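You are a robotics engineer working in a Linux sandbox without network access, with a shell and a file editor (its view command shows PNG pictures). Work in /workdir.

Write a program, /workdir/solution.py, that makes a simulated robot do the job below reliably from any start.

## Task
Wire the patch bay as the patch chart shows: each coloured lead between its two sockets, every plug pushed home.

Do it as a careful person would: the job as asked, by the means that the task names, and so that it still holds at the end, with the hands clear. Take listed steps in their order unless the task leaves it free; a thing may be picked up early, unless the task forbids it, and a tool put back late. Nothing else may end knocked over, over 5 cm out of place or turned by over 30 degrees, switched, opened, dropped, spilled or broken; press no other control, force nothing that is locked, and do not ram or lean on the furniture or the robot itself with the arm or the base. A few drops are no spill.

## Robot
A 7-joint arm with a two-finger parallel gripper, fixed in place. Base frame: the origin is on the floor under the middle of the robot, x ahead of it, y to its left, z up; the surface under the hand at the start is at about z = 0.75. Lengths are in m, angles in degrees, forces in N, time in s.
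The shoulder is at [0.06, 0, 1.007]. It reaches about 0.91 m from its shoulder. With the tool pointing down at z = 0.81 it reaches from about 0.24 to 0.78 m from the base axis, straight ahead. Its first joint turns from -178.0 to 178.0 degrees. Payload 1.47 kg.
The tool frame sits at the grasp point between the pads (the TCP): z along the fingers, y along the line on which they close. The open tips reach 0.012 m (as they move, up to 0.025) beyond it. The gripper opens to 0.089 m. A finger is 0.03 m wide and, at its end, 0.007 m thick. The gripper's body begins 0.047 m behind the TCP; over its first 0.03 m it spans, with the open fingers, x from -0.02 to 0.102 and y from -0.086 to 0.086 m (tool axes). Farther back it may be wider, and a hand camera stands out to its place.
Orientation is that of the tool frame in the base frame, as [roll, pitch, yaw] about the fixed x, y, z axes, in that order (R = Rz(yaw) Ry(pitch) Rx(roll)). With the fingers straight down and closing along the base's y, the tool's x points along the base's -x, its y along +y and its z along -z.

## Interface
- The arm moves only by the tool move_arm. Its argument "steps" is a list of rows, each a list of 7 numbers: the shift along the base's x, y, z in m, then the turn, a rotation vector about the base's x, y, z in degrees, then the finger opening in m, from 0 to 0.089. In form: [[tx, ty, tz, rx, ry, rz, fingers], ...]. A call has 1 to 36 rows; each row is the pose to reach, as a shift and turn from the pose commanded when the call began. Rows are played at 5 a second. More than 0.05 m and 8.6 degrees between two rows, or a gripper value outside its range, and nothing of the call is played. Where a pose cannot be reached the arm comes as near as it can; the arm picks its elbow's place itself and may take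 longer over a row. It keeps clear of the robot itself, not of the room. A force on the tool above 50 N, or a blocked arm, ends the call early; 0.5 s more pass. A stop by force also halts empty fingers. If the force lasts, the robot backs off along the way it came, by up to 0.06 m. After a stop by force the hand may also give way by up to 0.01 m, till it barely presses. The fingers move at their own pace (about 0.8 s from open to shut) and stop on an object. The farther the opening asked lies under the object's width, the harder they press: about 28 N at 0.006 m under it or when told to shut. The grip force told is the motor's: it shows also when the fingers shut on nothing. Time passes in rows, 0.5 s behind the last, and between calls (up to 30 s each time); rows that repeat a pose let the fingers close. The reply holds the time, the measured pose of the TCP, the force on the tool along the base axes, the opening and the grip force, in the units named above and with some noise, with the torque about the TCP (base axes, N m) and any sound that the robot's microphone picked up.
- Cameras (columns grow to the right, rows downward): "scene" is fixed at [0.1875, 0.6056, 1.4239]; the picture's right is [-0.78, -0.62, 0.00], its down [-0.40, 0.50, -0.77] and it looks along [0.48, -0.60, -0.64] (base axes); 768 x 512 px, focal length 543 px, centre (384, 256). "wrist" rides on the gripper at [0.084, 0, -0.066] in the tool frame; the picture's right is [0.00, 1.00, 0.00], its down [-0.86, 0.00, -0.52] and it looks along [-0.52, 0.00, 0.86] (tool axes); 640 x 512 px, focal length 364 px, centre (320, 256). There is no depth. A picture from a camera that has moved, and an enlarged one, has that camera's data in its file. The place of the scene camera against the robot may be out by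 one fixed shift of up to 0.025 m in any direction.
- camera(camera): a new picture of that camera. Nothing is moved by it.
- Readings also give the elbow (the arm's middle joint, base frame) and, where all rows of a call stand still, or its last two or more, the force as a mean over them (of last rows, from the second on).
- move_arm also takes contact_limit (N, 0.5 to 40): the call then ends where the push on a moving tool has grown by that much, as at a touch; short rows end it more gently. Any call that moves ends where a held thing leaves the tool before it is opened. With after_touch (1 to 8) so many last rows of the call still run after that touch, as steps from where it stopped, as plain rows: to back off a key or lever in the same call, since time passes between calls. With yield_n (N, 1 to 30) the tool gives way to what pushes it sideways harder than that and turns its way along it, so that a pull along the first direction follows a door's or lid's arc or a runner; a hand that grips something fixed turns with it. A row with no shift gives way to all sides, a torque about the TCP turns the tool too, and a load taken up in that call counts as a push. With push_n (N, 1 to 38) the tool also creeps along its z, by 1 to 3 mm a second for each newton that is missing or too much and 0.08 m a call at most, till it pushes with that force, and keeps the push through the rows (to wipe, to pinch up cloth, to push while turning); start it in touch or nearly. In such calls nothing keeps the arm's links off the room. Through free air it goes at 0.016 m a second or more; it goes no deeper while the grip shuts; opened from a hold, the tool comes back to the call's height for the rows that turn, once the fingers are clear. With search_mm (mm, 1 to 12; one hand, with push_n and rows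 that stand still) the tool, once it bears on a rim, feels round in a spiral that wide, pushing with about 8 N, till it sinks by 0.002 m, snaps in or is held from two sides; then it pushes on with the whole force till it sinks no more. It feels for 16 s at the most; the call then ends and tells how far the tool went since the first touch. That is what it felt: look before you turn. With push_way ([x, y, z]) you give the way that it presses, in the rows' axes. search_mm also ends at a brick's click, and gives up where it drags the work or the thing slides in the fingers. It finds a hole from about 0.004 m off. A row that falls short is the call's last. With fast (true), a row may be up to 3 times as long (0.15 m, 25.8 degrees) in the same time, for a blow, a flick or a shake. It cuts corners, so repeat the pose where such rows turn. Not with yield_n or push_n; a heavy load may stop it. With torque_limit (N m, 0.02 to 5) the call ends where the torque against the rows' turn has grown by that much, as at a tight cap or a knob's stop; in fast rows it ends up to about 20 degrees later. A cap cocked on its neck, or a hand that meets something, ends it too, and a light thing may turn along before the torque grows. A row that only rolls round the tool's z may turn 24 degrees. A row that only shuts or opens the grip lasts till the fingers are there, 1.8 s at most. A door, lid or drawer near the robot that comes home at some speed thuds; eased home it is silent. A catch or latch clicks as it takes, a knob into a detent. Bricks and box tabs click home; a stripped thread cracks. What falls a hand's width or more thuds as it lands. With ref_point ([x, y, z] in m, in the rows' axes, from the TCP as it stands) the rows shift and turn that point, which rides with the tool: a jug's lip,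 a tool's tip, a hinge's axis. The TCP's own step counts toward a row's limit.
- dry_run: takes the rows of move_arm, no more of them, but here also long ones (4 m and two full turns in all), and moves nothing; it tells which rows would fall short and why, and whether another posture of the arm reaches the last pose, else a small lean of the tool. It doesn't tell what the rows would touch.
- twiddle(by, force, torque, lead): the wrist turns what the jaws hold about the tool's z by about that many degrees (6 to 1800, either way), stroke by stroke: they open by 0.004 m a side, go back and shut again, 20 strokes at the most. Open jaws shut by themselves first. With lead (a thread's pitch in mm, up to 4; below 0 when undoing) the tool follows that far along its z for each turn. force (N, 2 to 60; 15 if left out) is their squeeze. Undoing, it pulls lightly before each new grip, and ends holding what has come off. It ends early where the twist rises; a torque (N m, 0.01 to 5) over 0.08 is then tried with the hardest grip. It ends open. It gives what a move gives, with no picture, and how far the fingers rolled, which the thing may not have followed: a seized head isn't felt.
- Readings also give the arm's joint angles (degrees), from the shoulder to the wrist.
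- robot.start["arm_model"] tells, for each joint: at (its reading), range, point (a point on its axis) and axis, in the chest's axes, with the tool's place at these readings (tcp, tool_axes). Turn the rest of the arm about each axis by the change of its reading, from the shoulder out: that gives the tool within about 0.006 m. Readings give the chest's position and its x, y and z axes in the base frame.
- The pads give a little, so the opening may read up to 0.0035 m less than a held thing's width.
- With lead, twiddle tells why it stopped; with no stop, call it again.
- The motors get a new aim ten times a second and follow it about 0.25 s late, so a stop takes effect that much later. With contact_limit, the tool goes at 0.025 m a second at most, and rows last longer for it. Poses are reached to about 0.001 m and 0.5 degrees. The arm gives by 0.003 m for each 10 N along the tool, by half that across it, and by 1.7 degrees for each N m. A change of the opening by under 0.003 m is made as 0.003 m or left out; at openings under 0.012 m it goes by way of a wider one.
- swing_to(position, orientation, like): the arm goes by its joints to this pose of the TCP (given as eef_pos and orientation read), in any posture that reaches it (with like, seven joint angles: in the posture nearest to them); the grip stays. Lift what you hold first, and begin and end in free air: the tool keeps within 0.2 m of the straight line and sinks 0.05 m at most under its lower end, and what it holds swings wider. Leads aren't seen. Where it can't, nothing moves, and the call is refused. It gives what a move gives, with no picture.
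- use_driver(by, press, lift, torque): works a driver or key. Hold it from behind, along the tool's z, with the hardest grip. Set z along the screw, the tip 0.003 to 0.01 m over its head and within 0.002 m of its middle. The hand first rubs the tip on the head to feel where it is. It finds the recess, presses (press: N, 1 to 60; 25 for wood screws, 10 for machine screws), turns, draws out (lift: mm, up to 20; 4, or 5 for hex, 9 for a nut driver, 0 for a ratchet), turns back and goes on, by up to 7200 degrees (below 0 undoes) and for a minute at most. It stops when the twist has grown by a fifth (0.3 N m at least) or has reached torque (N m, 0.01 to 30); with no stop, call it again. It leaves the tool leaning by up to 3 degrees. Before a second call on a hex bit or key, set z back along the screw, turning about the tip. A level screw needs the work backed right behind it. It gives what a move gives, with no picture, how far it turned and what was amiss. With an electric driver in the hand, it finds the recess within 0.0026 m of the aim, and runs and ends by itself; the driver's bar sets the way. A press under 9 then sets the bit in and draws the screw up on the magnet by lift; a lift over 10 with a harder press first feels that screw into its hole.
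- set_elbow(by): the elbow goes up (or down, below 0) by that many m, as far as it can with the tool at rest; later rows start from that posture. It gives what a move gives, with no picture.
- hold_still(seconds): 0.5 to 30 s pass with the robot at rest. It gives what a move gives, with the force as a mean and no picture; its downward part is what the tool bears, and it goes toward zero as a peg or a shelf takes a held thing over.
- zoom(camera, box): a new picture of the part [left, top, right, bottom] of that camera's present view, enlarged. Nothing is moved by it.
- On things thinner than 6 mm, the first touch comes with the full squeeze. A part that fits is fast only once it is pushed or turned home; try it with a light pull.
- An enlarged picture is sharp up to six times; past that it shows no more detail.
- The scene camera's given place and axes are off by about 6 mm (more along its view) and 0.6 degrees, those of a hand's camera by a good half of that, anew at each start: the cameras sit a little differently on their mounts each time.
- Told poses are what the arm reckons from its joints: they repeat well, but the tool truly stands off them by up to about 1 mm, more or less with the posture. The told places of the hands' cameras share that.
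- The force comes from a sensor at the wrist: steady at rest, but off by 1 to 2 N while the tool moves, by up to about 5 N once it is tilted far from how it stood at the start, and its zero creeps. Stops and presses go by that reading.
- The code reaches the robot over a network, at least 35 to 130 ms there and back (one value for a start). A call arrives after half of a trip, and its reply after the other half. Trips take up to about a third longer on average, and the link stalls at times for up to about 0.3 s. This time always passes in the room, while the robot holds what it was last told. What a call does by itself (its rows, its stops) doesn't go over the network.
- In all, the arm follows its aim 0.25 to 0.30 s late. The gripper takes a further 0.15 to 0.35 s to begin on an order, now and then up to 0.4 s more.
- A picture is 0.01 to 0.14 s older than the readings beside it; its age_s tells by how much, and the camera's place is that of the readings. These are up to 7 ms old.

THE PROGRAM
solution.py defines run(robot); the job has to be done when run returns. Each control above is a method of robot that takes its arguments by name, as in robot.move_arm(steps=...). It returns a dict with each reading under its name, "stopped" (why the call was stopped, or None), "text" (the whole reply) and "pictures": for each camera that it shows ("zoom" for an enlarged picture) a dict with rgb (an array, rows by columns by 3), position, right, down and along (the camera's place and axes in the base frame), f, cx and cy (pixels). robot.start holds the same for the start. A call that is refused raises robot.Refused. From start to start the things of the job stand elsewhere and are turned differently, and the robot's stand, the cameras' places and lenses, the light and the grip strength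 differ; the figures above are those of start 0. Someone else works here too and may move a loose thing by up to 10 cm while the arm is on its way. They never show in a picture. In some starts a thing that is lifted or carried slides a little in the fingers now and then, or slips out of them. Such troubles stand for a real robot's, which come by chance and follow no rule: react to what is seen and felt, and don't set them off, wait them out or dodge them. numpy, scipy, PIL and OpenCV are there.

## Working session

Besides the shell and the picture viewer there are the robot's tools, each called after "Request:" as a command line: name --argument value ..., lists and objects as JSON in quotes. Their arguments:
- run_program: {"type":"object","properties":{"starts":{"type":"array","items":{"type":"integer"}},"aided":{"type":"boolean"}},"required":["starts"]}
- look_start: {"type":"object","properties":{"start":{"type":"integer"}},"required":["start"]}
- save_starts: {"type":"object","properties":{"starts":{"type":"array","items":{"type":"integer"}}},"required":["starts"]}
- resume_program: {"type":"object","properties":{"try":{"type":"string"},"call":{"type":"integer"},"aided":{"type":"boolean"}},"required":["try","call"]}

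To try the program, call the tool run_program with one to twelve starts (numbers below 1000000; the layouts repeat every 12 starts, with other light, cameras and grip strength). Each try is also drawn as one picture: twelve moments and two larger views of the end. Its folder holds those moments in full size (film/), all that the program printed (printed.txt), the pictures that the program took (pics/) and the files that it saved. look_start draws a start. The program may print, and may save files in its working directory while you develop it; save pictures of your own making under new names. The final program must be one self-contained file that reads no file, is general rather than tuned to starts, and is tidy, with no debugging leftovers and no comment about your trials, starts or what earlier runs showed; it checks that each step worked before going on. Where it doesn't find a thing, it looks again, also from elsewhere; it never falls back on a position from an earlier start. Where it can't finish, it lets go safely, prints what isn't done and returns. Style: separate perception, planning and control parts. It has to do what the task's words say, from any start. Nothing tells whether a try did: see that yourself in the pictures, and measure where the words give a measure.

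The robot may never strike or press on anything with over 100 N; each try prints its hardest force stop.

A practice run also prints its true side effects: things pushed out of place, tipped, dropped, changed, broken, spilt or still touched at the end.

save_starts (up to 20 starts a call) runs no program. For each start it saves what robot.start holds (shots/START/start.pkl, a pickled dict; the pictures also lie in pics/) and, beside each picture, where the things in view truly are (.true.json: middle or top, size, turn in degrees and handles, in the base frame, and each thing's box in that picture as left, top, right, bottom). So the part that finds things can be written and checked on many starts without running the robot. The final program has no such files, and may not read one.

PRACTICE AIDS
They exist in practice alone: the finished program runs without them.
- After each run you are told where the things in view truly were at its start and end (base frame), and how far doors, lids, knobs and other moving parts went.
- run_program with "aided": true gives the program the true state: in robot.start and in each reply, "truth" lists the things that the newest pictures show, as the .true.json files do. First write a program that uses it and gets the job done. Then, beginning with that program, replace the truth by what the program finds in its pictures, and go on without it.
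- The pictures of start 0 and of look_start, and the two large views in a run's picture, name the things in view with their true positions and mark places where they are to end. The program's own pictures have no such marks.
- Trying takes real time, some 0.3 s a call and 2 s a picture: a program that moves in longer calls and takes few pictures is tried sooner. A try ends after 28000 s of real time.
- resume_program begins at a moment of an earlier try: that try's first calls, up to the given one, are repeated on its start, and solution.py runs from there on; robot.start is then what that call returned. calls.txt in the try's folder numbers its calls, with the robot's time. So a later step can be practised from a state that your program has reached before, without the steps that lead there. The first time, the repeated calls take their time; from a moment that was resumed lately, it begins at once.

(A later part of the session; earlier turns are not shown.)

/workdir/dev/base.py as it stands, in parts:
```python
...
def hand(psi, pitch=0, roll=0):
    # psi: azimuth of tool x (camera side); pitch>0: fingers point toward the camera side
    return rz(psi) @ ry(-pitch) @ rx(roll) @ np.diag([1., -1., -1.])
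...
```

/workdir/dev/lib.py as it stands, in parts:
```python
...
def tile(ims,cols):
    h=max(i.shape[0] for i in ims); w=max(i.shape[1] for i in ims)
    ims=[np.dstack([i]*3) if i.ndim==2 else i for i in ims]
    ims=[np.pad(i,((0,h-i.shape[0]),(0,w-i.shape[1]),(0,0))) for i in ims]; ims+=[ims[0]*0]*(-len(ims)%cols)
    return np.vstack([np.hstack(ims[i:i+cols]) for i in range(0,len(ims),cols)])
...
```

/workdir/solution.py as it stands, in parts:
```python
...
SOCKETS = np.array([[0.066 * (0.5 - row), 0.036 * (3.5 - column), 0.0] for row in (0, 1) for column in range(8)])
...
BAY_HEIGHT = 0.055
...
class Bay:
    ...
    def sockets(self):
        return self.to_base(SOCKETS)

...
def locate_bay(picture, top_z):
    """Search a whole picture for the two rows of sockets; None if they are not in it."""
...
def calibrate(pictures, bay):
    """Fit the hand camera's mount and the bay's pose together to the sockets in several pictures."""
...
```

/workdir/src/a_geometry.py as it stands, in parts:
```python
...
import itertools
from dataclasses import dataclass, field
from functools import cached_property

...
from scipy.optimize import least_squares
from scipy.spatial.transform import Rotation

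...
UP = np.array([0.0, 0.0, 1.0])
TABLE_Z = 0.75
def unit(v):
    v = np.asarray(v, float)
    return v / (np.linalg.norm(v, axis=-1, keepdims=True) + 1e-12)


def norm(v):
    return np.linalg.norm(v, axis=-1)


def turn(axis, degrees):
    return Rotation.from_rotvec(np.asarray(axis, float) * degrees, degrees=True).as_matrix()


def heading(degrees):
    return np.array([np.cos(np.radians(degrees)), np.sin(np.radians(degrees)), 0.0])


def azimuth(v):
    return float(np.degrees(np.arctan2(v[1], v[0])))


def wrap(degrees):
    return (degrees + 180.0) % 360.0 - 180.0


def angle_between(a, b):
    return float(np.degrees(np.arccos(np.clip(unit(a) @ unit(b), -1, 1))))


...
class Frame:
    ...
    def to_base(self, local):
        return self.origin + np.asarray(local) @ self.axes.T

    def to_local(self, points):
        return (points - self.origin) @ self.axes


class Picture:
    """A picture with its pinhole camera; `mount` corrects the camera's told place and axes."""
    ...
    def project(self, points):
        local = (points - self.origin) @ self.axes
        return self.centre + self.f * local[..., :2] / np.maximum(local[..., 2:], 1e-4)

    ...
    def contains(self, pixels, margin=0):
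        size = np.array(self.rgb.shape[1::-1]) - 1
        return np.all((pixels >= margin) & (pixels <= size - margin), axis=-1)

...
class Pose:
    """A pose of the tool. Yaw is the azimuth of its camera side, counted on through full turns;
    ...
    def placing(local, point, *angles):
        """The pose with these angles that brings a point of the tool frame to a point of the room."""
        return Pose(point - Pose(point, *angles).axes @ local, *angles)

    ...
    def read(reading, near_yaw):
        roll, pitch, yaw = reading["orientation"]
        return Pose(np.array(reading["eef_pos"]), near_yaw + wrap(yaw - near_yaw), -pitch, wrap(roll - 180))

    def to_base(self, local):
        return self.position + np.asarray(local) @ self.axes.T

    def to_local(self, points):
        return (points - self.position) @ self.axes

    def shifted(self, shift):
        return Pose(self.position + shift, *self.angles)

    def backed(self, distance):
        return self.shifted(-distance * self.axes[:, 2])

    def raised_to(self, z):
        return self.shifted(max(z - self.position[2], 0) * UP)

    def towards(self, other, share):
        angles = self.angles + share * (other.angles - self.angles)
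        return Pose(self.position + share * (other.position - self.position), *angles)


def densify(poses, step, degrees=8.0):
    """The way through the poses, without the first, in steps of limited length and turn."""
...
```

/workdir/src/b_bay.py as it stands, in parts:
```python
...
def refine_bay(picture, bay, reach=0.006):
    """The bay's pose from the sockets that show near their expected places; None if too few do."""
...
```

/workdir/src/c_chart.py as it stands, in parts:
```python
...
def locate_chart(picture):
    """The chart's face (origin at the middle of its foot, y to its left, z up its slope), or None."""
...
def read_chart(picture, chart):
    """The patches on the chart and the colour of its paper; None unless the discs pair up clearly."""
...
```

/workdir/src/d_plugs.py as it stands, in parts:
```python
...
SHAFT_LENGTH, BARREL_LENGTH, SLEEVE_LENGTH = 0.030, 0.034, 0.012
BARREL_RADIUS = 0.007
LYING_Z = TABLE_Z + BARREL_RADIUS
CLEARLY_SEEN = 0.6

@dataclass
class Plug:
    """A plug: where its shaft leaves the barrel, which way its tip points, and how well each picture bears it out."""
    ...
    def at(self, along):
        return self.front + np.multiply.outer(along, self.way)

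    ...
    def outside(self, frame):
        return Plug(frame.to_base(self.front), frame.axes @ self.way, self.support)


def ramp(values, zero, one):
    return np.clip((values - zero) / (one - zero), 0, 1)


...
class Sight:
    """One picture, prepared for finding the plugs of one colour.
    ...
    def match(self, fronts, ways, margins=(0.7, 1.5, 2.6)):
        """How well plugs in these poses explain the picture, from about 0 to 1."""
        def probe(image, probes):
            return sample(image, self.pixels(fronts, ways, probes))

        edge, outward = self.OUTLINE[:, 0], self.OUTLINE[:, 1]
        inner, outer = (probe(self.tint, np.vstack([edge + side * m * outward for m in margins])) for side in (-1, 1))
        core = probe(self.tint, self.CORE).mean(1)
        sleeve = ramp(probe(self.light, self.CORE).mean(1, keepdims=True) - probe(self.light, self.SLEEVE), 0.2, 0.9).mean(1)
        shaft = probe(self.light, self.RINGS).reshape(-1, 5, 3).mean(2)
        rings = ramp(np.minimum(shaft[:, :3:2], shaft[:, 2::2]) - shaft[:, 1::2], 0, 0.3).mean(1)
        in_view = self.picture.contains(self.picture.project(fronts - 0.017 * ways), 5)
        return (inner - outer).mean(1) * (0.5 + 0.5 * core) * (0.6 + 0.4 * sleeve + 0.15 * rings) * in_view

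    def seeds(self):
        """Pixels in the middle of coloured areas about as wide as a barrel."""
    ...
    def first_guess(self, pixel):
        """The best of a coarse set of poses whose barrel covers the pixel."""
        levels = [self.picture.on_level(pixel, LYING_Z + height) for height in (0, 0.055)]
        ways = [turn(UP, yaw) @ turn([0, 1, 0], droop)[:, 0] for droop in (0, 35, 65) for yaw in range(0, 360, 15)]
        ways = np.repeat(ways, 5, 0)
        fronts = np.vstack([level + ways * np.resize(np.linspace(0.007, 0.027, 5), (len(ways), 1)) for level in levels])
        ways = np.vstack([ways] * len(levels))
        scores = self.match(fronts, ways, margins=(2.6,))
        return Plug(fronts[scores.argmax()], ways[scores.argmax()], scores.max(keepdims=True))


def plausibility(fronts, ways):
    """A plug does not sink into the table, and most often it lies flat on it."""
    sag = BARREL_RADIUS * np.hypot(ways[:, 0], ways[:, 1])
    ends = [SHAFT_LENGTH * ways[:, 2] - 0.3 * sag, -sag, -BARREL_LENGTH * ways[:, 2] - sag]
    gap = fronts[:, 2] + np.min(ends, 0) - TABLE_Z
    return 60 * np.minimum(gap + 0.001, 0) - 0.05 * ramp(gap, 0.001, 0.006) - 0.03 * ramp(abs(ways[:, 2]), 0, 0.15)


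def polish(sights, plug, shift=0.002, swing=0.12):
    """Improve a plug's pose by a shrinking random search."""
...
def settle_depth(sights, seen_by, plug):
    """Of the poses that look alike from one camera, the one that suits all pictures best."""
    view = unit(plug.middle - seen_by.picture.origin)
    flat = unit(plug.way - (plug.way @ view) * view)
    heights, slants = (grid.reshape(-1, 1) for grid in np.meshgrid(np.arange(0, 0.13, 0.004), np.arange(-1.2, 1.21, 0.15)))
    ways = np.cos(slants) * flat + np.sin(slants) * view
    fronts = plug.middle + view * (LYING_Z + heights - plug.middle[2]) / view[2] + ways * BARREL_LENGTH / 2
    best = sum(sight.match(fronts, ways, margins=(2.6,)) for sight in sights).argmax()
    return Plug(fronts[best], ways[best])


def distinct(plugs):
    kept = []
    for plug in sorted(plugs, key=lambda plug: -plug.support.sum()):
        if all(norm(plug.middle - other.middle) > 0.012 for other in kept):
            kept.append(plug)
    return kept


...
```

View /workdir/tmp/a.png

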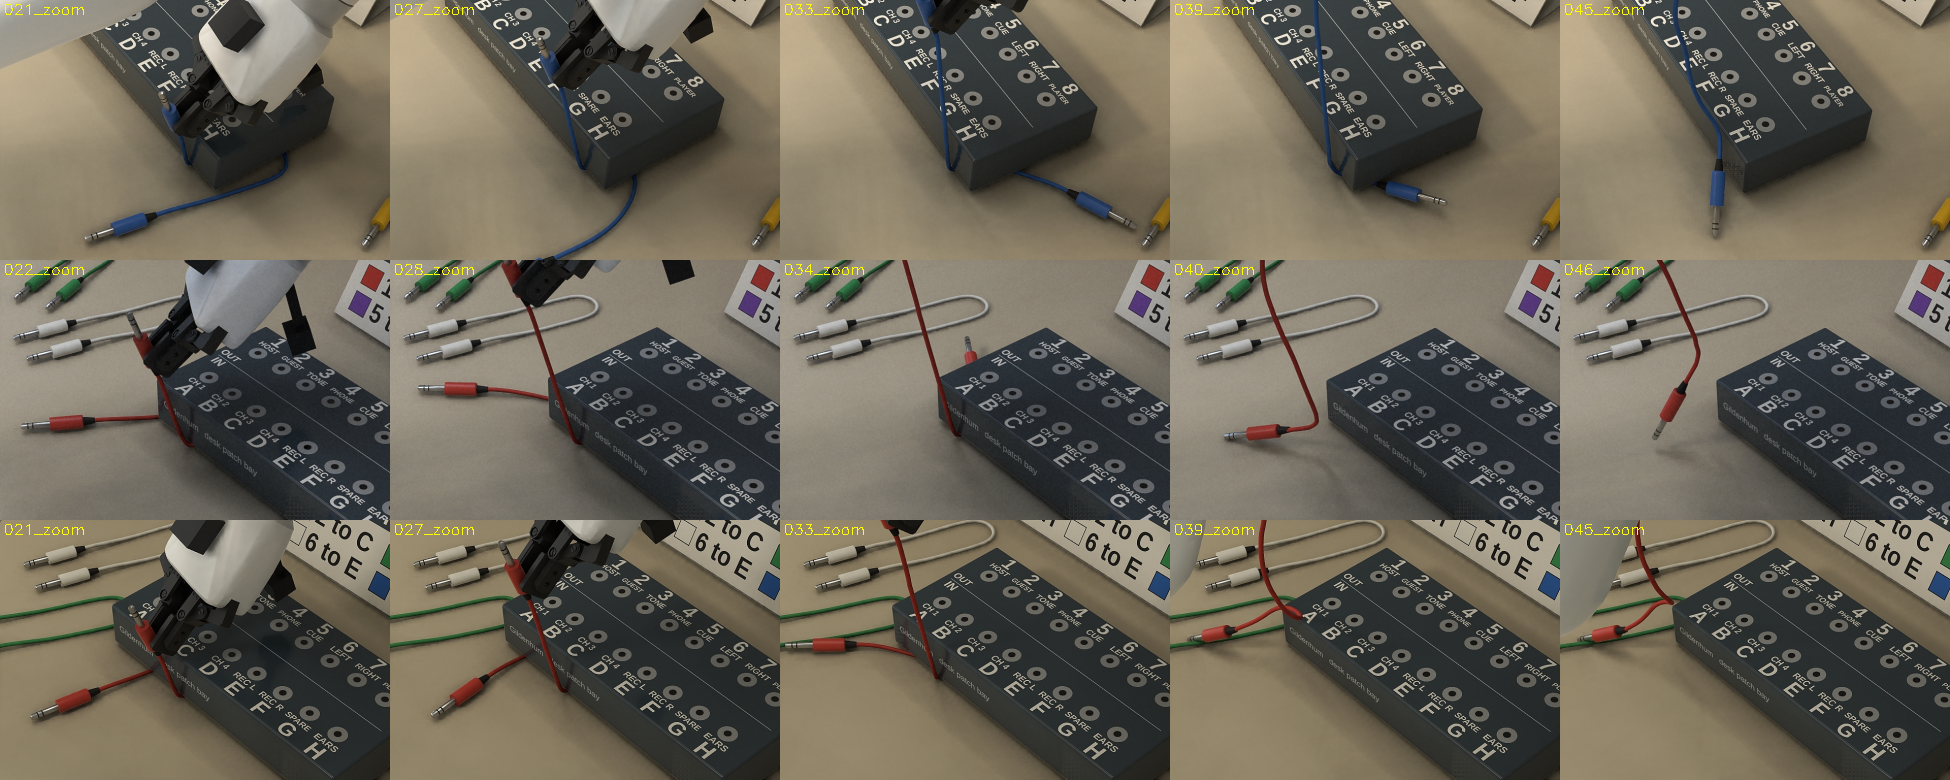

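```bash
cd /workdir; python3 - <<'E'
s=open('src/d_plugs.py').read()
s=s.replace('''        in_view = self.picture.contains(self.picture.project(fronts - 0.017 * ways), 5)
        return (inner - outer).mean(1) * (0.5 + 0.5 * core) * (0.6 + 0.4 * sleeve + 0.15 * rings) * in_view
''','''        in_view = self.picture.contains(self.picture.project(fronts - 0.017 * ways), 5)
        side_on = ramp(np.abs((unit(fronts - self.picture.origin) * ways).sum(1)), 1.2, 0.75)
        return (inner - outer).mean(1) * (0.5 + 0.5 * core) * (0.6 + 0.4 * sleeve + 0.15 * rings) * in_view * side_on
''')
s=s.replace('''        scores = self.match(fronts, ways, margins=(2.6,))
''','''        scores = self.match(fronts, ways, margins=(2.6,)) + plausibility(fronts, ways)
''')
s=s.replace('''    best = sum(sight.match(fronts, ways, margins=(2.6,)) for sight in sights).argmax()
''','''    best = (sum(sight.match(fronts, ways) for sight in sights) + plausibility(fronts, ways)).argmax()
''')
s=s[:s.index('def distinct')]+'''def distinct(plugs, sights):
    """Best first, without those that merely explain a better one's pixels over again."""
    kept = []
    for plug in sorted(plugs, key=lambda plug: -plug.support.sum()):
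        eye = sights[plug.support.argmax()].picture.origin
        if all(norm(np.cross(other.middle - eye, unit(plug.middle - eye))) > 0.012 for other in kept):
            kept.append(plug)
    return kept


def find_plugs(sights):
    """The plugs of one colour that show clearly (in two pictures, if there are several), best first."""
    found = []
    for sight in sights:
        for guess in distinct([sight.first_guess(pixel) for pixel in sight.seeds()], [sight])[:6]:
            plug = polish([sight], guess) if guess.support[0] > 0.3 else guess
            if plug.support[0] > 0.45:
                found.append(polish(sights, settle_depth(sights, sight, plug)))
    return [plug for plug in distinct(found, sights) if np.sort(plug.support)[-2:].mean() > CLEARLY_SEEN]


def measure_held(sight, pose, expected):
    """The plug between the fingers in the tool frame, or None; it can only have shifted in the plane of the pads."""
    grid = np.mgrid[-0.012:0.0121:0.003, -0.02:0.0201:0.002, -0.6:0.61:0.1].reshape(3, -1, 1)
    normal = np.cross([0, 1, 0], expected.way)
    ways = (np.cos(grid[2]) * expected.way + np.sin(grid[2]) * normal) @ pose.axes.T
    fronts = pose.to_base(expected.middle + grid[0] * normal + grid[1] * expected.way) + ways * BARREL_LENGTH / 2
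    best = (sight.match(fronts, ways) - 0.1 * np.abs(grid[2, :, 0])).argmax()
    plug = polish([sight], Plug(fronts[best], ways[best]), 0.001, 0.05)
    return plug.inside(pose) if plug.support[0] > 0.45 else None


def standing_height(sights, socket):
    """How far the barrel of a plug standing in the socket is above the bay, and how sure that is."""
    shifts = np.mgrid[-0.0015:0.002:0.0015, -0.0015:0.002:0.0015, -0.002:0.03:0.001].reshape(3, -1).T
    scores = np.array([sight.match(socket + shifts, np.tile(-UP, (len(shifts), 1))) for sight in sights])
    best = scores.sum(0).argmax()
    return shifts[best, 2], scores[:, best].max()


'''
open('src/d_plugs.py','w').write(s)
s=open('src/c_chart.py').read()
s=s.replace('@dataclass\nclass Patch','@dataclass(eq=False)\nclass Patch')
open('src/c_chart.py','w').write(s)
E
cat > src/e_room.py <<'E'
# ---------------------------------------------------------------------------
# Planning: room for the hand
# ---------------------------------------------------------------------------

SHOULDER = np.array([0.06, 0.0, 1.007])
CAMERA, CAMERA_TILT = np.array([0.084, 0.0, -0.066]), 31.2
WIDE_OPEN, ROUND_PLUG, JUST_OPEN = 0.089, 0.026, 0.021
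BAY_HALF = np.array([0.075, 0.159])
CORD_LENGTH = 0.33
HOME = Pose(np.array([0.44, 0.0, 1.08]), 0.0, 20.0)
HOME_JOINTS = [0, -20, 0, 115, 0, 60, 0]


@cache
def hand_points(opening):
    """Points all over the hand. Each part runs between two rectangles (x from, x to, y from, y to, z), in mm."""
    h = 500 * opening
    parts = [(5, (-16, 16, h, h + 7, 25), (-16, 16, h, h + 7, -17)),
             (6, (-9, 9, h + 13, h + 13, 14), (-9, 9, h + 13, h + 13, -17)),
             (9, (-15, 15, h, h + 18, -18), (-14, 14, h, min(h + 53, 86), -46)),
             (16, (-22, 22, 0, 52, -47), (-38, 38, 0, 50, -155)),
             (25, (-40, 40, 0, 53, -170), (-40, 40, 0, 40, -190)),
             (40, (-55, 55, 0, 55, -220), (-65, 65, 0, 65, -290)),
             (12, (-56, -32, 0, 20, -83), (-56, -32, 0, 20, -122)),
             (9, (95, 102, 0, 13, -68), (77, 108, 0, 13, -82)),
             (9, (77, 108, 0, 13, -82), (90, 115, 0, 13, -100)),
             (9, (80, 88, 0, 6, -90), (32, 40, 0, 6, -130))]
    points = []
    for spacing, first, last in parts:
        def spaced(low, high):
            return np.linspace(low, high, int(np.ceil(np.max(np.abs(np.subtract(high, low))) / spacing)) + 1)

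        for x0, x1, y0, y1, z in spaced(first, last):
            points += itertools.product(spaced(x0, x1), spaced(y0, y1), [z])
    return np.vstack([points, np.multiply(points, [1, -1, 1])]) / 1000


def box_distance(local, low, high):
    beyond = np.maximum(np.subtract(low, local), np.subtract(local, high))
    return norm(np.maximum(beyond, 0)) + np.minimum(beyond.max(-1), 0)


def overreach(pose):
    """By how much the pose lies outside the arm's comfortable range."""
    offset = pose.to_local(SHOULDER) + [0, 0, 0.247]
    wrist = np.hypot(np.hypot(*offset[:2]) - 0.076, offset[2])
    return max(wrist - 0.635, 0.19 - wrist, 0.0)


@dataclass
class Room:
    """What is known about the table: the bay, the chart, each lead's loose plugs and the sockets in use."""
    bay: Bay
    chart: Frame = None
    loose: dict = field(default_factory=dict)
    filled: dict = field(default_factory=dict)

    def distances(self, points):
        """From each point to the bay or the chart."""
        result = box_distance(self.bay.to_local(points), [*-BAY_HALF, -0.2], [*BAY_HALF, 0])
        if self.chart is not None:
            result = np.minimum(result, box_distance(self.chart.to_local(points), [-0.008, -0.225, 0], [0.2, 0.225, 0.315]))
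        return result

    def cords(self):
        """Points about where the cords of inserted plugs rise and arch."""
        points, share = [], np.linspace(0, 1, 25)[:, None]
        for patch in dict.fromkeys(self.filled.values()):
            ends = self.bay.sockets[[socket for socket in patch.sockets if socket in self.filled]] + 0.046 * UP
            rise = 0.4 * (CORD_LENGTH - 0.9 * norm(ends[-1] - ends[0])) if len(ends) == 2 else 0.04
            points += list(ends[0] + (ends[-1] - ends[0]) * np.sin(share * np.pi / 2) ** 2 + rise * np.sin(share * np.pi) * UP)
        return points

    def judge(self, apart_from=None):
        """A judge of poses in the room as it is now, leaving out the plug at the given point."""
        plugs = [plug for plugs in self.loose.values() for plug in plugs]
        plugs += [Plug(self.bay.sockets[socket], -UP) for socket in self.filled]
        plugs = [plug for plug in plugs if apart_from is None or norm(plug.middle - apart_from) > 0.013]
        return Judge(self, [point for plug in plugs for point in plug.at(np.arange(-0.042, 0.027, 0.006))], self.cords())


class Judge:
    """Rates poses of the hand: 0 is free, about 1 grazes something, more collides."""

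    def __init__(self, room, plug_points, cord_points):
        self.room = room
        self.plugs, self.cords = (cKDTree(np.reshape(points, (-1, 3))) for points in (plug_points, cord_points))

    def cost(self, pose, opening=ROUND_PLUG, margin=0.01, held=None):
        local = hand_points(opening)
        points = pose.to_base(local if held is None else np.vstack([local, held.at(np.linspace(-0.03, 0.034, 9))]))
        plug_gap = self.plugs.query(points, distance_upper_bound=0.05)[0].min() - BARREL_RADIUS
        cord_gap = self.cords.query(points, distance_upper_bound=0.05)[0].min()
        gaps = np.array([self.room.distances(points).min(), plug_gap])
        sunk = max(TABLE_Z - 0.001 - points[:, 2].min(), 0)
        return (np.maximum(1 - gaps / margin, 0) ** 2).sum() + 0.4 * ramp(cord_gap, 0.03, 0) + 300 * (sunk + overreach(pose))

    def way_cost(self, poses, **options):
        return max(self.cost(pose, **options) for pose in densify(poses, 0.025, 12))

    def route(self, start, goal, **options):
        """Waypoints through free air from one pose to another."""
        def inward(pose):
            return pose.shifted([min(0.42 - pose.position[0], 0), 0, 0])

        ways = [[goal], [start.raised_to(goal.position[2]), goal.raised_to(start.position[2]), goal]]
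        for z in (0.88, 0.96, 1.03, 1.1):
            first, last = start.raised_to(z), goal.raised_to(z)
            ways += [[first, last, goal], [inward(first), inward(last), goal], [first, inward(first), inward(last), last, goal]]
        unavoidable = max(self.cost(pose, margin=0.025, **options) for pose in (start, goal))
        costs = []
        for way in ways:
            costs.append(self.way_cost([start, *way], margin=0.025, **options))
            if costs[-1] <= unavoidable + 0.1:
                return way
        return ways[int(np.argmin(costs))]


E
cat > src/f_plans.py <<'E'
# ---------------------------------------------------------------------------
# Planning: views, grasps and ways
# ---------------------------------------------------------------------------

PAD_HALF_WIDTH, PAD_END = 0.015, 0.025
LANE = -0.19
SWEEP = [np.array([x, y, LYING_Z]) for x, y in [(0.45, 0), (0.45, -0.36), (0.68, -0.36), (0.68, 0), (0.68, 0.36), (0.45, 0.36)]]


def cheapest(options, limit=np.inf):
    """The choice of the (cost, choice) pair that costs least; None if all cost more than the limit."""
    cost, choice = min(options, key=lambda option: option[0], default=(np.inf, None))
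    return choice if cost <= limit else None


def within_wrist_range(yaw, position):
    """The same yaw, counted so that the last joint can reach it."""
    return azimuth(position) + 10 + wrap(yaw - azimuth(position) - 10)


def viewing(point, distance, yaw, pitch, above_centre=0.0):
    """The pose in which the hand camera has the point that many degrees above the middle of its picture."""
    angle = np.radians(CAMERA_TILT - above_centre)
    return Pose.placing(CAMERA + distance * np.array([-np.sin(angle), 0, np.cos(angle)]), point, yaw, pitch)


def plan_overview(room, point, now):
    """A pose near the present one from which the point shows from well above."""
    judge, options = room.judge(), []
    for yaw, pitch in itertools.product(range(-135, 136, 45), (-5, 10, 25, 40)):
        pose = viewing(point, 0.38, yaw, pitch, 12)
        ray = pose.to_base(CAMERA) - point
        hidden = room.distances(point + np.linspace(0.05, 0.5, 8)[:, None] * ray).min() < 0.01
        turning = abs(yaw - now.yaw) + abs(yaw - azimuth(point)) * 1.1
        options.append((judge.cost(pose, WIDE_OPEN, 0.04) + hidden + angle_between(ray, UP) / 60 + turning / 400, pose))
    return cheapest(options)


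def grasp_pose(plug, yaw, pitch, along):
    """The pose in which the ends of the pads take the plug `along` its axis, as deep as the table allows."""
    axes = Pose(plug.front, yaw, pitch).axes
    way = plug.way @ axes
    under = np.cross(way, [0, 1, 0]) * np.sign(way[0])
    corners = np.array([[-PAD_HALF_WIDTH, 0, PAD_END], [PAD_HALF_WIDTH, 0, PAD_END]])
    corner = corners[(corners @ under).argmax()]
    for depth in np.arange(0.009, 0.004, -0.0005):
        line = corner - depth * under + np.linspace(-0.04, 0.04, 161)[:, None] * way
        covered = line[(np.abs(line[:, 0]) <= PAD_HALF_WIDTH) & (line[:, 2] <= PAD_END)]
        pose = Pose.placing(covered.mean(0), plug.at(along), yaw, pitch)
        if pose.to_base(corners)[:, 2].min() > TABLE_Z + 0.0005:
            break
    return pose


def grasp_cost(judge, pose):
    return max(judge.cost(pose.backed(distance), margin=0.006) for distance in (0, 0.03, 0.08))


def plan_inserting_grasp(room, plug, most_slant):
    """A grasp from behind with the camera over the tip, so that the plug can be turned tip down and aimed."""
    judge, options = room.judge(plug.middle), []
    yaw = within_wrist_range(azimuth(plug.way), plug.front)
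    for slant in range(35, most_slant + 1, 5):
        pose = grasp_pose(plug, yaw, 90 - slant - plug.droop, -0.022)
        options.append((grasp_cost(judge, pose) + (slant - 35) / 60, pose))
    return cheapest(options, 1.0)


def plan_dragging_grasp(room, plug, best_pitch=10):
    """A grasp from above, for pulling a lead over the table."""
    judge, options = room.judge(plug.middle), []
    for side, pitch, along in itertools.product((180, 0), range(-30, 51, 10), (-0.017, -0.006, -0.028)):
        yaw = within_wrist_range(azimuth(plug.way) + side, plug.front)
        pose = grasp_pose(plug, yaw, pitch, along)
        awkward = abs(yaw - azimuth(plug.front)) / 400 + abs(pitch - best_pitch) / 200 + 15 * abs(along + 0.017)
        options.append((grasp_cost(judge, pose) + awkward, pose))
    return cheapest(options, 4.0)


def work_order(patches):
    """From the far end of the numbered row towards socket 1, so that the hand can always lean over empty sockets."""
    return sorted(patches, key=lambda patch: -(patch.sockets[0] % 8))


def lane_place(bay, across, facing, out=LANE):
    """A plug lying in front of the bay."""
    middle, way = bay.to_base([out, across, 0]), heading(bay.yaw + facing)
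    return Plug(np.array([max(middle[0], 0.33), middle[1], LYING_Z]) + way * BARREL_LENGTH / 2, way)


def trails_well(bay, socket, plug):
    """Whether this plug will come to rest in front of the bay when its partner goes into the socket."""
    x, y, _ = bay.to_local(plug.middle) - SOCKETS[socket]
    return x < -0.15 and 0.14 < y < -1.6 * x


def plan_laying_out(room, patch, plugs):
    """The next drag towards a lead stretched out in front of the bay: a list of (plug, places) choices."""
    socket = patch.sockets[0]
    across = SOCKETS[socket, 1]
    first, second = sorted(plugs, key=lambda plug: room.bay.to_local(plug.middle)[1])
    shifts = sorted(itertools.product((0, 0.02, -0.03), (0, 0.03, -0.03, 0.06, -0.06)), key=lambda shift: np.hypot(*shift))
    near = [lane_place(room.bay, across - 0.12 + dy, -90, LANE + dx) for dx, dy in shifts]
    far = [lane_place(room.bay, across + 0.25 + dy, 105, LANE - 0.02 + dx) for dx, dy in shifts]
    if trails_well(room.bay, socket, second):
        return [(first, near)]
    if room.bay.to_local(first.middle)[1] > across + 0.05:
        return [(first, near), (second, near)]
    return [(second, far), (first, far)]


def tethered_places(bay, socket):
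    """Places in front of the bay for the loose plug of a lead whose other plug is in the socket."""
    places = []
    for facing, distance in itertools.product((145, 135, 155, 125, 165), (0.26, 0.23)):
        out, across, _ = SOCKETS[socket] + distance * heading(facing)
        places.append(lane_place(bay, across, facing - 20, out))
    return places


def laid_down(grasp, held, place):
    """The pose that lays a held plug flat at a place."""
    slope = np.degrees(np.arctan(held.way[2] / held.way[0]))
    yaw = within_wrist_range(azimuth(place.way) + (180 if held.way[0] < 0 else 0), place.front)
    return Pose.placing(held.middle, place.middle + 0.001 * UP, yaw, slope)


def plan_drag(room, grasp, held, places):
    """The way that pulls a held plug out in front of the bay and along it to the best of the places."""
    plug = held.outside(grasp)
    judge = room.judge(plug.middle)
    ends = [laid_down(grasp, held, place) for place in places]
    end = cheapest([(judge.cost(pose, margin=0.03, held=held) + 0.02 * k, pose) for k, pose in enumerate(ends)])
    out, across, _ = room.bay.to_local(plug.middle)
    corner = lane_place(room.bay, across, 0, min(out, LANE + 0.03)).middle
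    options = []
    for height in (0.025, 0.05, 0.08, 0.12):
        lifted = grasp.shifted(max(LYING_Z + height - plug.middle[2], 0.015) * UP)
        turned = grasp.towards(end, min(norm(corner - plug.middle) / 0.3, 0.5))
        way = [lifted, Pose.placing(held.middle, corner + height * UP, *turned.angles), end.shifted(height * UP)]
        options.append((judge.way_cost(way, held=held) + 4 * height, way + [end]))
    return cheapest(options)


def cord_entry(bay, plug):
    """Where the plug's cord runs under the bay if it goes straight on; None if it passes clear."""
    line = plug.at(-np.arange(0.04, 0.17, 0.002))
    inside = box_distance(bay.to_local(line)[:, :2], -BAY_HALF, BAY_HALF)
    return line[np.argmax(inside < 0)] if inside.min() < -0.01 and plug.front[2] < TABLE_Z + 0.02 else None


def plan_drawing_out(grasp, held, entry):
    """The swing that stands a trapped cord up at the bay's edge, and the direction in which to pull it then."""
    middle = grasp.to_base(held.middle)
    axis = unit(np.cross(middle - entry, UP))
    swing = [Pose.placing(held.middle, entry + 0.98 * turn(axis, angle) @ (middle - entry), grasp.yaw,
                          grasp.pitch + angle * np.sign(held.way[0])) for angle in (15, 30, 45, 60, 72)]
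    return swing, unit(0.2 * unit(middle - entry) + UP)


def aimed(held, point, yaw):
    """The pose that has the held plug upright with its tip at the point."""
    return Pose.placing(held.tip, point, yaw, -np.degrees(np.arctan2(held.way[0], held.way[2])))


def plan_lean(room, socket, held, apart_from):
    """The yaw towards which the hand can lean while it inserts the held plug."""
    judge, best = room.judge(apart_from), 90 if socket < 8 else 165
    options = []
    for lean in range(best - 40, best + 31, 5):
        pose = aimed(held, room.bay.sockets[socket] - 0.02 * UP, room.bay.yaw + lean)
        options.append((judge.cost(pose, JUST_OPEN) + judge.cost(pose.backed(0.05), JUST_OPEN) + abs(lean - best) / 100, pose.yaw))
    return cheapest(options)


def plan_carry(room, socket, grasp, held, yaw):
    """The way from a grasp to just above the socket that keeps plug and cord clear of the plugs already in."""
    bay = room.bay
    out, across, _ = bay.to_local(grasp.to_base(held.tip))
    x, y, _ = SOCKETS[socket]
    if socket < 8:
        entry = max([y] + [SOCKETS[other, 1] for other in room.filled if other >= 8]) + 0.06
        spots = [(min(out, -0.15), across, 0.03), (-0.14, entry, 0.03), (-0.01, entry, 0.03), (x, y + 0.02, 0.025)]
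    else:
        spots = [(-0.11, across - 0.3 * (across - y), 0.02), (-0.085, y, 0.02)]
    return [grasp.shifted(0.03 * UP - 0.01 * heading(grasp.yaw))] + [aimed(held, bay.to_base(spot), yaw) for spot in spots + [(x, y, 0.018)]]


def plan_pressing_grasp(room, socket, height, now):
    """A grasp on a standing plug whose axis runs through the tool's centre, so that pushing does not tilt it."""
    front = room.bay.sockets[socket]
    judge, options = room.judge(Plug(front, -UP).middle), []
    for turned, pitch in itertools.product((0, -15, 15, -30, 30), (-35, -25, -15)):
        home = Pose(front + 0.035 * UP, now.yaw + turned, pitch)
        cost = judge.cost(home, JUST_OPEN, 0.005) + abs(turned) / 100 + abs(pitch + 35) / 60
        options.append((cost, home.shifted(height * UP)))
    return cheapest(options)


E
cat > src/g_arm.py <<'E'
# ---------------------------------------------------------------------------
# Control: the arm
# ---------------------------------------------------------------------------

MOST_ROWS = 36


class Setback(Exception):
    """A step did not work out; the job recovers and tries again."""


class Arm:
    """Turns poses into rows, and keeps track of the pose last commanded."""

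    def __init__(self, robot):
        self.robot, self.reading = robot, robot.start
        self.pose = Pose.read(self.reading, azimuth(self.reading["eef_pos"]) - self.reading["joint angles"][6])
        self.opening = WIDE_OPEN
        self.mount = np.zeros(6)
        self.trail = []

    @property
    def measured(self):
        return Pose.read(self.reading, self.pose.yaw)

    @property
    def force(self):
        return np.array(self.reading.get("mean force") or self.reading["contact_force"])

    @property
    def holding(self):
        return self.opening == 0 and self.reading["grip_width"] > 0.0025

    @property
    def holds_barrel(self):
        return self.opening == 0 and 0.0115 < self.reading["grip_width"] < 0.0162

    def rows(self, way):
        turns = [Rotation.from_matrix(pose.axes @ self.pose.axes.T).as_rotvec(degrees=True) for pose in way]
        return [np.r_[pose.position - self.pose.position, spin, self.opening].tolist() for pose, spin in zip(way, turns)]

    def play(self, way, **options):
        """One call; gives what cut it short, if anything did."""
        self.reading = self.robot.move_arm(steps=self.rows(way), **options)
        trouble = self.reading["stopped"] or ("out of reach" if "out of reach" in self.reading["text"] else None)
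        reached = len(way) - 1
        if trouble:
            here = self.measured
            reached = int(np.argmin([norm(pose.position - here.position) + 0.1 * np.abs(pose.axes - here.axes).max() for pose in way]))
        self.pose = way[reached]
        if trouble or "push_n" in options or "yield_n" in options:
            self.pose = self.measured
        self.trail += way[:reached] + [self.pose]
        return trouble

    def move(self, *poses, step=0.04, rest=0, **options):
        way = densify([self.pose, *poses], step)
        way += way[-1:] * rest
        for first in range(0, len(way), MOST_ROWS):
            trouble = self.play(way[first:first + MOST_ROWS], **options)
            if trouble:
                raise Setback(trouble)

    def grip(self, opening):
        if opening != self.opening:
            self.opening = opening
            self.play([self.pose] * 3)
            self.trail = [self.pose]

    def push_down(self, force, rows, **options):
        return self.play([self.pose] * rows, push_n=float(max(force, 1)), push_way=[0, 0, -1], **options)

    def look(self, box=None):
        self.reading = self.robot.zoom(camera="wrist", box=box) if box else self.robot.camera(camera="wrist")
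        self.pose = self.measured
        return Picture(self.reading["pictures"]["zoom" if box else "wrist"], self.mount)

    @property
    def contorted(self):
        joints = self.reading["joint angles"]
        return abs(joints[2]) > 45 or abs(joints[4]) > 100

    def straighten(self):
        """Bring the elbow up and the wrist round again. The hand swings out meanwhile, so this needs free air."""
        for _ in range(2):
            try:
                self.reading = self.robot.swing_to(position=self.reading["eef_pos"], orientation=self.reading["orientation"],
                                                   like=HOME_JOINTS)
                break
            except self.robot.Refused:
                with suppress(self.robot.Refused):
                    self.reading = self.robot.set_elbow(by=0.2)
        self.pose = self.measured


E
cat > src/h_job.py <<'E'
# ---------------------------------------------------------------------------
# Control: the job
# ---------------------------------------------------------------------------

HELD_PLUG_BOX = [170, 170, 470, 410]
PUSH_HOME_FORCE = 22.0


class Job:
    def __init__(self, robot):
        self.robot = robot
        self.arm = Arm(robot)
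        self.room = None
        self.patches, self.paper = [], None
        self.home = set()

    # Getting about

    def travel(self, goal, rest=0):
        self.arm.move(*self.room.judge().route(self.arm.pose, goal, opening=max(self.arm.opening, JUST_OPEN)), rest=rest)

    def straighten(self):
        self.travel(HOME)
        self.arm.straighten()

    # Looking

    def sight(self, picture, patch):
        return Sight(picture, patch.rgb, self.paper)

    def study_bay(self):
        """Find the bay, and calibrate the hand camera on its sockets."""
        arm, top = self.arm, TABLE_Z + BAY_HEIGHT
        bay = locate_bay(Picture(self.robot.camera(camera="scene")["pictures"]["scene"]), top)
        self.room = Room(bay)
        self.straighten()
        pictures = []
        for distance, yaw, pitch in [(0.34, 0, 50), (0.28, -70, 45), (0.28, -70, 10), (0.24, 0, 20), (0.26, 130, -5), (0.28, 70, 35)]:
            self.travel(viewing(bay.origin, distance, yaw, pitch), rest=2)
            pictures.append(arm.look())
        arm.mount, self.room.bay = calibrate(pictures, locate_bay(pictures[0], top))

    def study_chart(self):
        self.travel(viewing(np.array([0.86, self.room.bay.origin[1], 0.85]), 0.48, 0, 70, 10), rest=2)
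        picture = self.arm.look()
        self.room.chart = locate_chart(picture)
        self.patches, self.paper = read_chart(picture, self.room.chart)
        self.room.loose = {patch: [] for patch in self.patches}

    def relocate_bay(self):
        self.arm.grip(WIDE_OPEN)
        self.travel(viewing(self.room.bay.origin, 0.36, 0, 40, 5), rest=2)
        picture = self.arm.look()
        bay = locate_bay(picture, TABLE_Z + BAY_HEIGHT)
        bay = bay and refine_bay(picture, bay)
        if bay is None:
            raise Setback("the bay is not where it was")
        self.room.bay = bay

    def loose_count(self, patch):
        return sum(socket not in self.room.filled for socket in patch.sockets)

    def loose_plugs(self, patch, pictures):
        standing = [Plug(self.room.bay.sockets[socket], -UP) for socket in patch.sockets if socket in self.room.filled]
        eye = pictures[0].origin
        return [plug for plug in find_plugs([self.sight(picture, patch) for picture in pictures])
                if self.room.distances(plug.at(np.array([-0.03, 0, 0.028]))).min() > -0.003
                and all(norm(np.cross(other.middle - eye, unit(plug.middle - eye))) > 0.015 for other in standing)]

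    def look_over(self, spot):
        """Look down on a spot and note the loose plugs round it; gives those that show, by patch."""
        if self.arm.contorted:
            self.straighten()
        self.travel(plan_overview(self.room, spot, self.arm.pose))
        self.arm.grip(WIDE_OPEN)
        picture, seen = self.arm.look(), {}
        for patch in self.patches:
            seen[patch] = self.loose_plugs(patch, [picture])[:self.loose_count(patch)] if self.loose_count(patch) else []
            unseen = [plug for plug in self.room.loose[patch] if all(norm(plug.middle - new.middle) > 0.025 for new in seen[patch])]
            unseen.sort(key=lambda plug: -norm(plug.middle - spot))
            self.room.loose[patch] = (seen[patch] + unseen)[:self.loose_count(patch)]
        return seen

    def find(self, patch):
        """The lead's loose plugs, freshly seen: first where they should be, then all over the table."""
        hints = [plug.middle for plug in self.room.loose[patch]]
        centre = np.mean(hints or SWEEP, 0)
        found = []
        for spot in [centre] + hints[:2 * (len(hints) > 1)] + sorted(SWEEP, key=lambda spot: norm(spot - centre)):
            seen = self.look_over(spot)[patch]
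            found = seen + [plug for plug in found if all(norm(plug.middle - new.middle) > 0.025 for new in seen)]
            if len(found) >= self.loose_count(patch):
                self.room.loose[patch] = found[:self.loose_count(patch)]
                return self.room.loose[patch]
        raise Setback("a plug is nowhere to be seen")

    def note_moved(self, patch, old, new):
        self.room.loose[patch] = [plug for plug in self.room.loose[patch] if plug is not old] + [new] * (new is not None)

    # Handling a plug

    def pick_up(self, patch, plug, plan):
        """Look closely at a plug and grasp it as `plan` says; gives the plug in the tool frame."""
        arm, pictures = self.arm, []
        arm.grip(ROUND_PLUG)
        grasp = plan(plug)
        for side in (-1, 1):
            self.travel(grasp.shifted(grasp.axes @ [-0.015, 0.03 * side, -0.09] + 0.015 * UP), rest=1)
            pictures.append(arm.look())
        closer = cheapest([(norm(seen.middle - plug.middle), seen) for seen in self.loose_plugs(patch, pictures)], 0.06)
        if closer is None:
            raise Setback("the plug is not where it was")
        self.note_moved(patch, plug, closer)
        grasp = plan(closer)
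        if grasp is None:
            raise Setback("no room to grasp the plug")
        self.travel(grasp.backed(0.04), rest=1)
        if polish([self.sight(arm.look(), patch)], closer, 0.001, 0.03).support[0] < 0.45:
            raise Setback("the plug has been moved")
        arm.move(grasp, step=0.005, contact_limit=6)
        arm.grip(0)
        if not arm.holds_barrel:
            raise Setback("the fingers missed the barrel")
        self.note_moved(patch, closer, None)
        held = closer.inside(arm.measured)
        return Plug(held.front * [1, 0, 1], unit(held.way * [1, 0, 1]))

    def let_go(self, opening=ROUND_PLUG):
        self.arm.grip(opening)
        self.arm.move(self.arm.pose.backed(0.06), step=0.01, contact_limit=6)

    def drag(self, patch, plug, places):
        held = self.pick_up(patch, plug, lambda plug: plan_dragging_grasp(self.room, plug))
        try:
            self.arm.move(*plan_drag(self.room, self.arm.pose, held, places), step=0.02, contact_limit=7)
        finally:
            self.note_moved(patch, None, held.outside(self.arm.pose))
        self.let_go()

    def draw_out(self, patch, plug):
        """Free a cord from under the bay. Pulled upwards it takes the bay's weight off itself and slides."""
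        arm = self.arm
        held = self.pick_up(patch, plug, lambda plug: plan_dragging_grasp(self.room, plug, best_pitch=30))
        entry = cord_entry(self.room.bay, plug)
        swing, way = plan_drawing_out(arm.pose, held, entry)
        arm.move(*swing, step=0.01)
        slack = 0
        while slack < 3 and norm(arm.pose.to_base(held.tail) - entry) < CORD_LENGTH + 0.05:
            pose = arm.pose
            arm.move(Pose.placing(held.middle, pose.to_base(held.middle) + 0.02 * way, pose.yaw, 0.96 * pose.pitch), step=0.005, rest=2)
            slack = slack + 1 if -arm.force @ way < 3 else 0
            if norm(arm.force) > 22:
                raise Setback("the cord is stuck under the bay")
        end = laid_down(arm.pose, held, lane_place(self.room.bay, 0, -90 * np.sign(self.room.bay.to_local(entry)[1]), LANE - 0.03))
        arm.move(end.shifted(0.1 * UP), end, step=0.02, contact_limit=7)
        self.note_moved(patch, None, held.outside(arm.pose))
        self.let_go()
        self.relocate_bay()

    def take_aim(self, patch, socket, held, yaw):
        """Bring the tip just over the socket, going by pictures that show both."""
        arm = self.arm
        for height in (0.008, 0.003):
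            bay = refine_bay(arm.look(), self.room.bay)
            held = measure_held(self.sight(arm.look(HELD_PLUG_BOX), patch), arm.pose, held)
            if held is None or bay is None:
                raise Setback("the plug or the socket does not show")
            arm.move(aimed(held, bay.sockets[socket] + height * UP, yaw), step=0.005, rest=3)
        return held

    def insert(self, patch, socket, plug):
        arm = self.arm
        held = self.pick_up(patch, plug, lambda plug: plan_inserting_grasp(self.room, plug, 45 if socket < 8 else 60))
        yaw = plan_lean(self.room, socket, held, None)
        try:
            arm.move(*plan_carry(self.room, socket, arm.pose, held, yaw), step=0.02, rest=1, contact_limit=7)
            for width in (4, 7):
                held = self.take_aim(patch, socket, held, yaw)
                above, zero = arm.pose, arm.force[2]
                arm.push_down(11 + zero, 3, search_mm=width)
                arm.push_down(1 + zero, 6, yield_n=1)
                height, sure = standing_height([self.sight(arm.look(), patch)], self.room.bay.sockets[socket])
                if above.position[2] - arm.pose.position[2] > 0.014 and height < 0.019 and sure > 0.4:
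                    break
                arm.move(above.shifted(0.012 * UP), step=0.005, rest=1)
            else:
                raise Setback("the plug does not enter the socket")
        except Setback:
            self.note_moved(patch, None, plug)
            raise
        self.room.filled[socket] = patch
        arm.grip(JUST_OPEN)
        self.press_home(patch, socket, height)

    def press_home(self, patch, socket, height):
        arm = self.arm
        for on_shoulder in (0, 0.03):
            arm.move(plan_pressing_grasp(self.room, socket, height + on_shoulder, arm.pose), step=0.005, contact_limit=6, rest=2)
            zero = arm.force[2]
            arm.grip(0)
            arm.push_down(PUSH_HOME_FORCE + zero, 14, yield_n=1)
            arm.push_down(1 + zero, 6, yield_n=1)
            arm.grip(JUST_OPEN)
            height, sure = standing_height([self.sight(arm.look(), patch)], self.room.bay.sockets[socket])
            if height < 0.003 and sure > 0.4:
                self.home.add(socket)
                break
        self.let_go(JUST_OPEN)

    # The job

    def advance(self, patch):
        """Take the next step with a lead."""
        room, (first, second) = self.room, patch.sockets
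        plugs = self.find(patch)
        if len(plugs) == 2:
            near, far = sorted(plugs, key=lambda plug: room.bay.to_local(plug.middle)[1])
            if (trails_well(room.bay, first, far) and room.bay.to_local(near.middle)[0] < -0.1
                    and abs(wrap(azimuth(near.way) + 90)) < 70 and plan_inserting_grasp(room, near, 45)):
                self.insert(patch, first, near)
                room.loose[patch] = tethered_places(room.bay, first)[:1]
                return
            choices = plan_laying_out(room, patch, plugs)
        else:
            if 60 < azimuth(plugs[0].way) % 360 < 200 and plan_inserting_grasp(room, plugs[0], 60):
                return self.insert(patch, second, plugs[0])
            choices = [(plugs[0], tethered_places(room.bay, first))]
        for plug, places in choices:
            if plan_dragging_grasp(room, plug):
                return self.drag(patch, plug, places)
        raise Setback("no room to grasp a plug")

    def recover(self):
        arm = self.arm
        with suppress(Setback):
            if arm.holding:
                arm.move(*arm.trail[::-1], contact_limit=8)
        with suppress(Setback):
            self.let_go(max(arm.opening, JUST_OPEN))
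        with suppress(Setback):
            self.straighten()

    def work(self):
        self.study_bay()
        self.study_chart()
        for spot in SWEEP:
            self.look_over(spot)
        for patch in self.patches:
            trapped = [plug for plug in self.room.loose[patch] if cord_entry(self.room.bay, plug) is not None]
            if trapped:
                self.draw_out(patch, min(trapped, key=lambda plug: abs(self.room.bay.to_local(plug.middle)[1])))
        for patch in work_order(self.patches):
            for _ in range(10):
                if not self.loose_count(patch):
                    break
                try:
                    self.advance(patch)
                except Setback as setback:
                    print(f"{patch.name}: {setback}")
                    self.recover()


def run(robot):
    Job(robot).work()
E
sed -i 's/^from functools import cached_property/from functools import cache, cached_property/; s/^from dataclasses import/from contextlib import suppress\nfrom dataclasses import/; s/^from scipy.spatial.transform/from scipy.spatial import cKDTree\nfrom scipy.spatial.transform/' src/a_geometry.py
cat > dev/trace.py <<'E'


# ---- dev tracing ----
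import builtins as _b, traceback as _tb
np.set_printoptions(suppress=True, precision=4, linewidth=200)
_T = open('trace.txt', 'w')
_NAMES = {0: 'red', 1: 'yellow', 3: 'green', 4: 'purple', 5: 'white', 6: 'blue'}
def _fmt(v):
    if isinstance(v, Patch): return _NAMES[v.sockets[0]]
    if isinstance(v, Plug): return f"P({v.front.round(4)} az{azimuth(v.way):.0f} dr{v.droop:.0f} {'' if v.support is None else v.support.round(2)})"
    if isinstance(v, Pose): return f"H({v.position.round(3)} {v.yaw:.0f} {v.pitch:.0f})"
    if isinstance(v, Frame): return f"F({v.origin.round(4)} {v.yaw:.1f})"
    if isinstance(v, (list, tuple)): return '[' + ' '.join(_fmt(x) for x in v[:2]) + ']'
    if isinstance(v, (float, np.floating)): return f'{v:.4f}'
    if isinstance(v, (int, str, np.ndarray, np.integer, np.bool_)) or v is None: return str(v)
    return '.'
def _t(*a): _b.print(f'#{len(SPY.meta)-1}', *a, file=_T, flush=True); _b.print('--', *a, file=SPY.log, flush=True)
def _wrap(owner, name, before=True):
    f = owner[name] if isinstance(owner, dict) else getattr(owner, name)
    def g(*a, **k):
        if before: _t(name, *(_fmt(x) for x in a if _fmt(x) != '.'))
        r = f(*a, **k)
        if r is not None or not before: _t('  ', name, '->', _fmt(r))
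        return r
    owner.__setitem__(name, g) if isinstance(owner, dict) else setattr(owner, name, g)
for _n in ('drag', 'draw_out', 'insert', 'press_home', 'recover', 'straighten', 'relocate_bay', 'inspect'):
    if hasattr(Job, _n): _wrap(Job, _n)
for _n in ('find', 'pick_up'): _wrap(Job, _n, False)
for _n in ('standing_height', 'refine_bay'): _wrap(globals(), _n, False)
_mh = measure_held
def measure_held(sight, pose, expected):
    r = _mh(sight, pose, expected); SPY.meta[-1].update(tag='held', expected=(expected.front, expected.way)); e = ''
    for t in SPY.truth or []:
        if r is not None and t['name'].endswith('plug') and norm(t['centre'] - r.outside(pose).at(-0.008)) < 0.015:
            e = f"err {((r.outside(pose).at(-0.008) - t['centre']) @ turn(UP, pose.yaw) * 1000).round(1)} tilt {t.get('tilt')} vs {90 - r.outside(pose).droop:.1f}"
    _t('   held', _fmt(r), e); return r
def _snap(job, tag):
    c = SPY.start['pictures'].get('scene')
    if c is None: c = SPY.start['pictures']['scene'] = SPY.camera(camera='scene')['pictures']['scene']
    P = Picture(c); X = job.room.bay.to_base([-0.08, 0.03, 0.02]); u, v = P.project(X); h = min(P.f * 0.22 / P.depth(X), 255)
    u = np.clip(u, 1.5 * h, 768 - 1.5 * h); v = np.clip(v, h, 512 - h); SPY.tag = 'snap ' + tag
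    SPY.zoom(camera='scene', box=[int(x) for x in (u - 1.5 * h, v - h, u + 1.5 * h, v + h)]); SPY.tag = ''
_adv = Job.advance
def _advance(job, patch, *a):
    SPY.extra = dict(mount=job.arm.mount, colour=patch.rgb, paper=job.paper, name=_fmt(patch), bay=(job.room.bay.origin, job.room.bay.axes), colours=[p.rgb for p in job.patches])
    try: return _adv(job, patch, *a)
    except Setback as e: _t('SETBACK', e, [f.name for f in _tb.extract_tb(e.__traceback__) if f.name != 'g'][2:]); raise
    finally: _snap(job, _fmt(patch))
Job.advance = _advance
E
cat > dev/b.sh <<'E'
#!/bin/bash
cd /workdir; if [ "$1" = final ]; then cat src/*.py > solution.py; else cat src/*.py dev/trace.py $1 dev/log.py > solution.py; fi; python3 -m py_compile solution.py
E
dev/b.sh; python3 dev/t9.py 12 14 18 21 | cut -c1-150
```

```text
12 [8] red FALSE [0.6748 0.1607 0.7742] [-0.9746  0.192   0.1152] [1.1008] [ 0.0205  7.3229 -0.9746]
12 [8] red MISS [0.6801 0.1491 0.757 ]
12 [9] white FALSE [0.4593 0.2022 0.7596] [-0.9986 -0.0204  0.0493] [1.0415] [ 0.0044  2.8323 -0.9986]
12 [9] white FALSE [0.4586 0.2477 0.7598] [-0.998  -0.0284  0.0566] [1.0271] [ 0.004  3.305 -0.998]
12 [11] yellow FALSE [ 0.5804 -0.3336  0.7615] [-0.9984  0.0254  0.0499] [1.0369] [ 0.0055  2.9115 -0.9984]
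12 [12] yellow FALSE [ 0.5815 -0.3785  0.7668] [-0.9618  0.063   0.2665] [1.0358] [ 0.0079 16.5489 -0.9618]
12 22 [0.0023 1.0268] [0.0034 3.0347] score [0.92 0.99 1.07] 12
14 [9] red FALSE [0.4939 0.2703 0.7642] [-0.8664 -0.4643  0.1836] [1.0796] [ 0.0073 11.6137 -0.8664]
14 [9] red FALSE [0.47   0.3072 0.7604] [-0.8519 -0.5191  0.0693] [1.0632] [ 0.0045  4.2998 -0.8519]
14 [11] yellow FALSE [ 0.5235 -0.2566  0.7717] [-0.993  -0.0105  0.1172] [1.0607] [ 0.0149  6.9204 -0.993 ]
14 [11] yellow MISS [ 0.527  -0.2519  0.757 ]
14 24 [0.0018 1.597 ] [0.0035 5.0193] score [0.89 0.99 1.05] 15
18 [7] white FALSE [0.4365 0.2976 0.7574] [-0.9352  0.3343 -0.1168] [0.7603] [ 0.0031  8.7949 -0.9352]
18 [7] blue FALSE [ 0.5038 -0.2119  0.772 ] [0.8107 0.3162 0.4928] [0.6774] [ 0.0227 34.7943  0.8107]
18 [9] white FALSE [0.4372 0.2961 0.7624] [-0.9715  0.1967  0.1326] [0.9521] [ 0.0035 12.6263 -0.9715]
18 [11] yellow FALSE [ 0.5303 -0.3374  0.7912] [-0.9008  0.3554  0.2494] [1.0621] [ 0.0345 14.6455 -0.9008]
18 [11] yellow FALSE [ 0.5191 -0.3759  0.7716] [-0.647   0.2945 -0.7033] [0.9793] [ 0.0219 44.7985 -0.647 ]
18 [11] yellow MISS [ 0.5427 -0.3357  0.757 ]
18 [11] yellow MISS [ 0.5245 -0.3781  0.757 ]
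18 [15, 16] white FALSE [0.4379 0.2949 0.7589] [-0.9813  0.1729  0.0851] [0.7793 0.9204] [ 0.0019  9.9302 -0.9813]
18 18 [0.0023 1.9523] [0.0036 5.8039] score [0.62 0.92 1.03] 11
21 [8] red FALSE [0.4472 0.0576 0.759 ] [-0.9101  0.3538 -0.2157] [0.8391] [ 0.0052 16.3999 -0.9101]
21 [8] white FALSE [0.5599 0.2067 0.7689] [ 0.7616 -0.3584 -0.54  ] [0.7204] [ 0.0242 34.646   0.7616]
21 [9] green FALSE [0.5727 0.3015 0.7656] [-0.9193 -0.2716  0.285 ] [0.946] [ 0.0064 17.436  -0.9193]
21 26 [0.0015 1.1466] [0.0027 4.4251] score [0.86 0.92 0.96] 15
```

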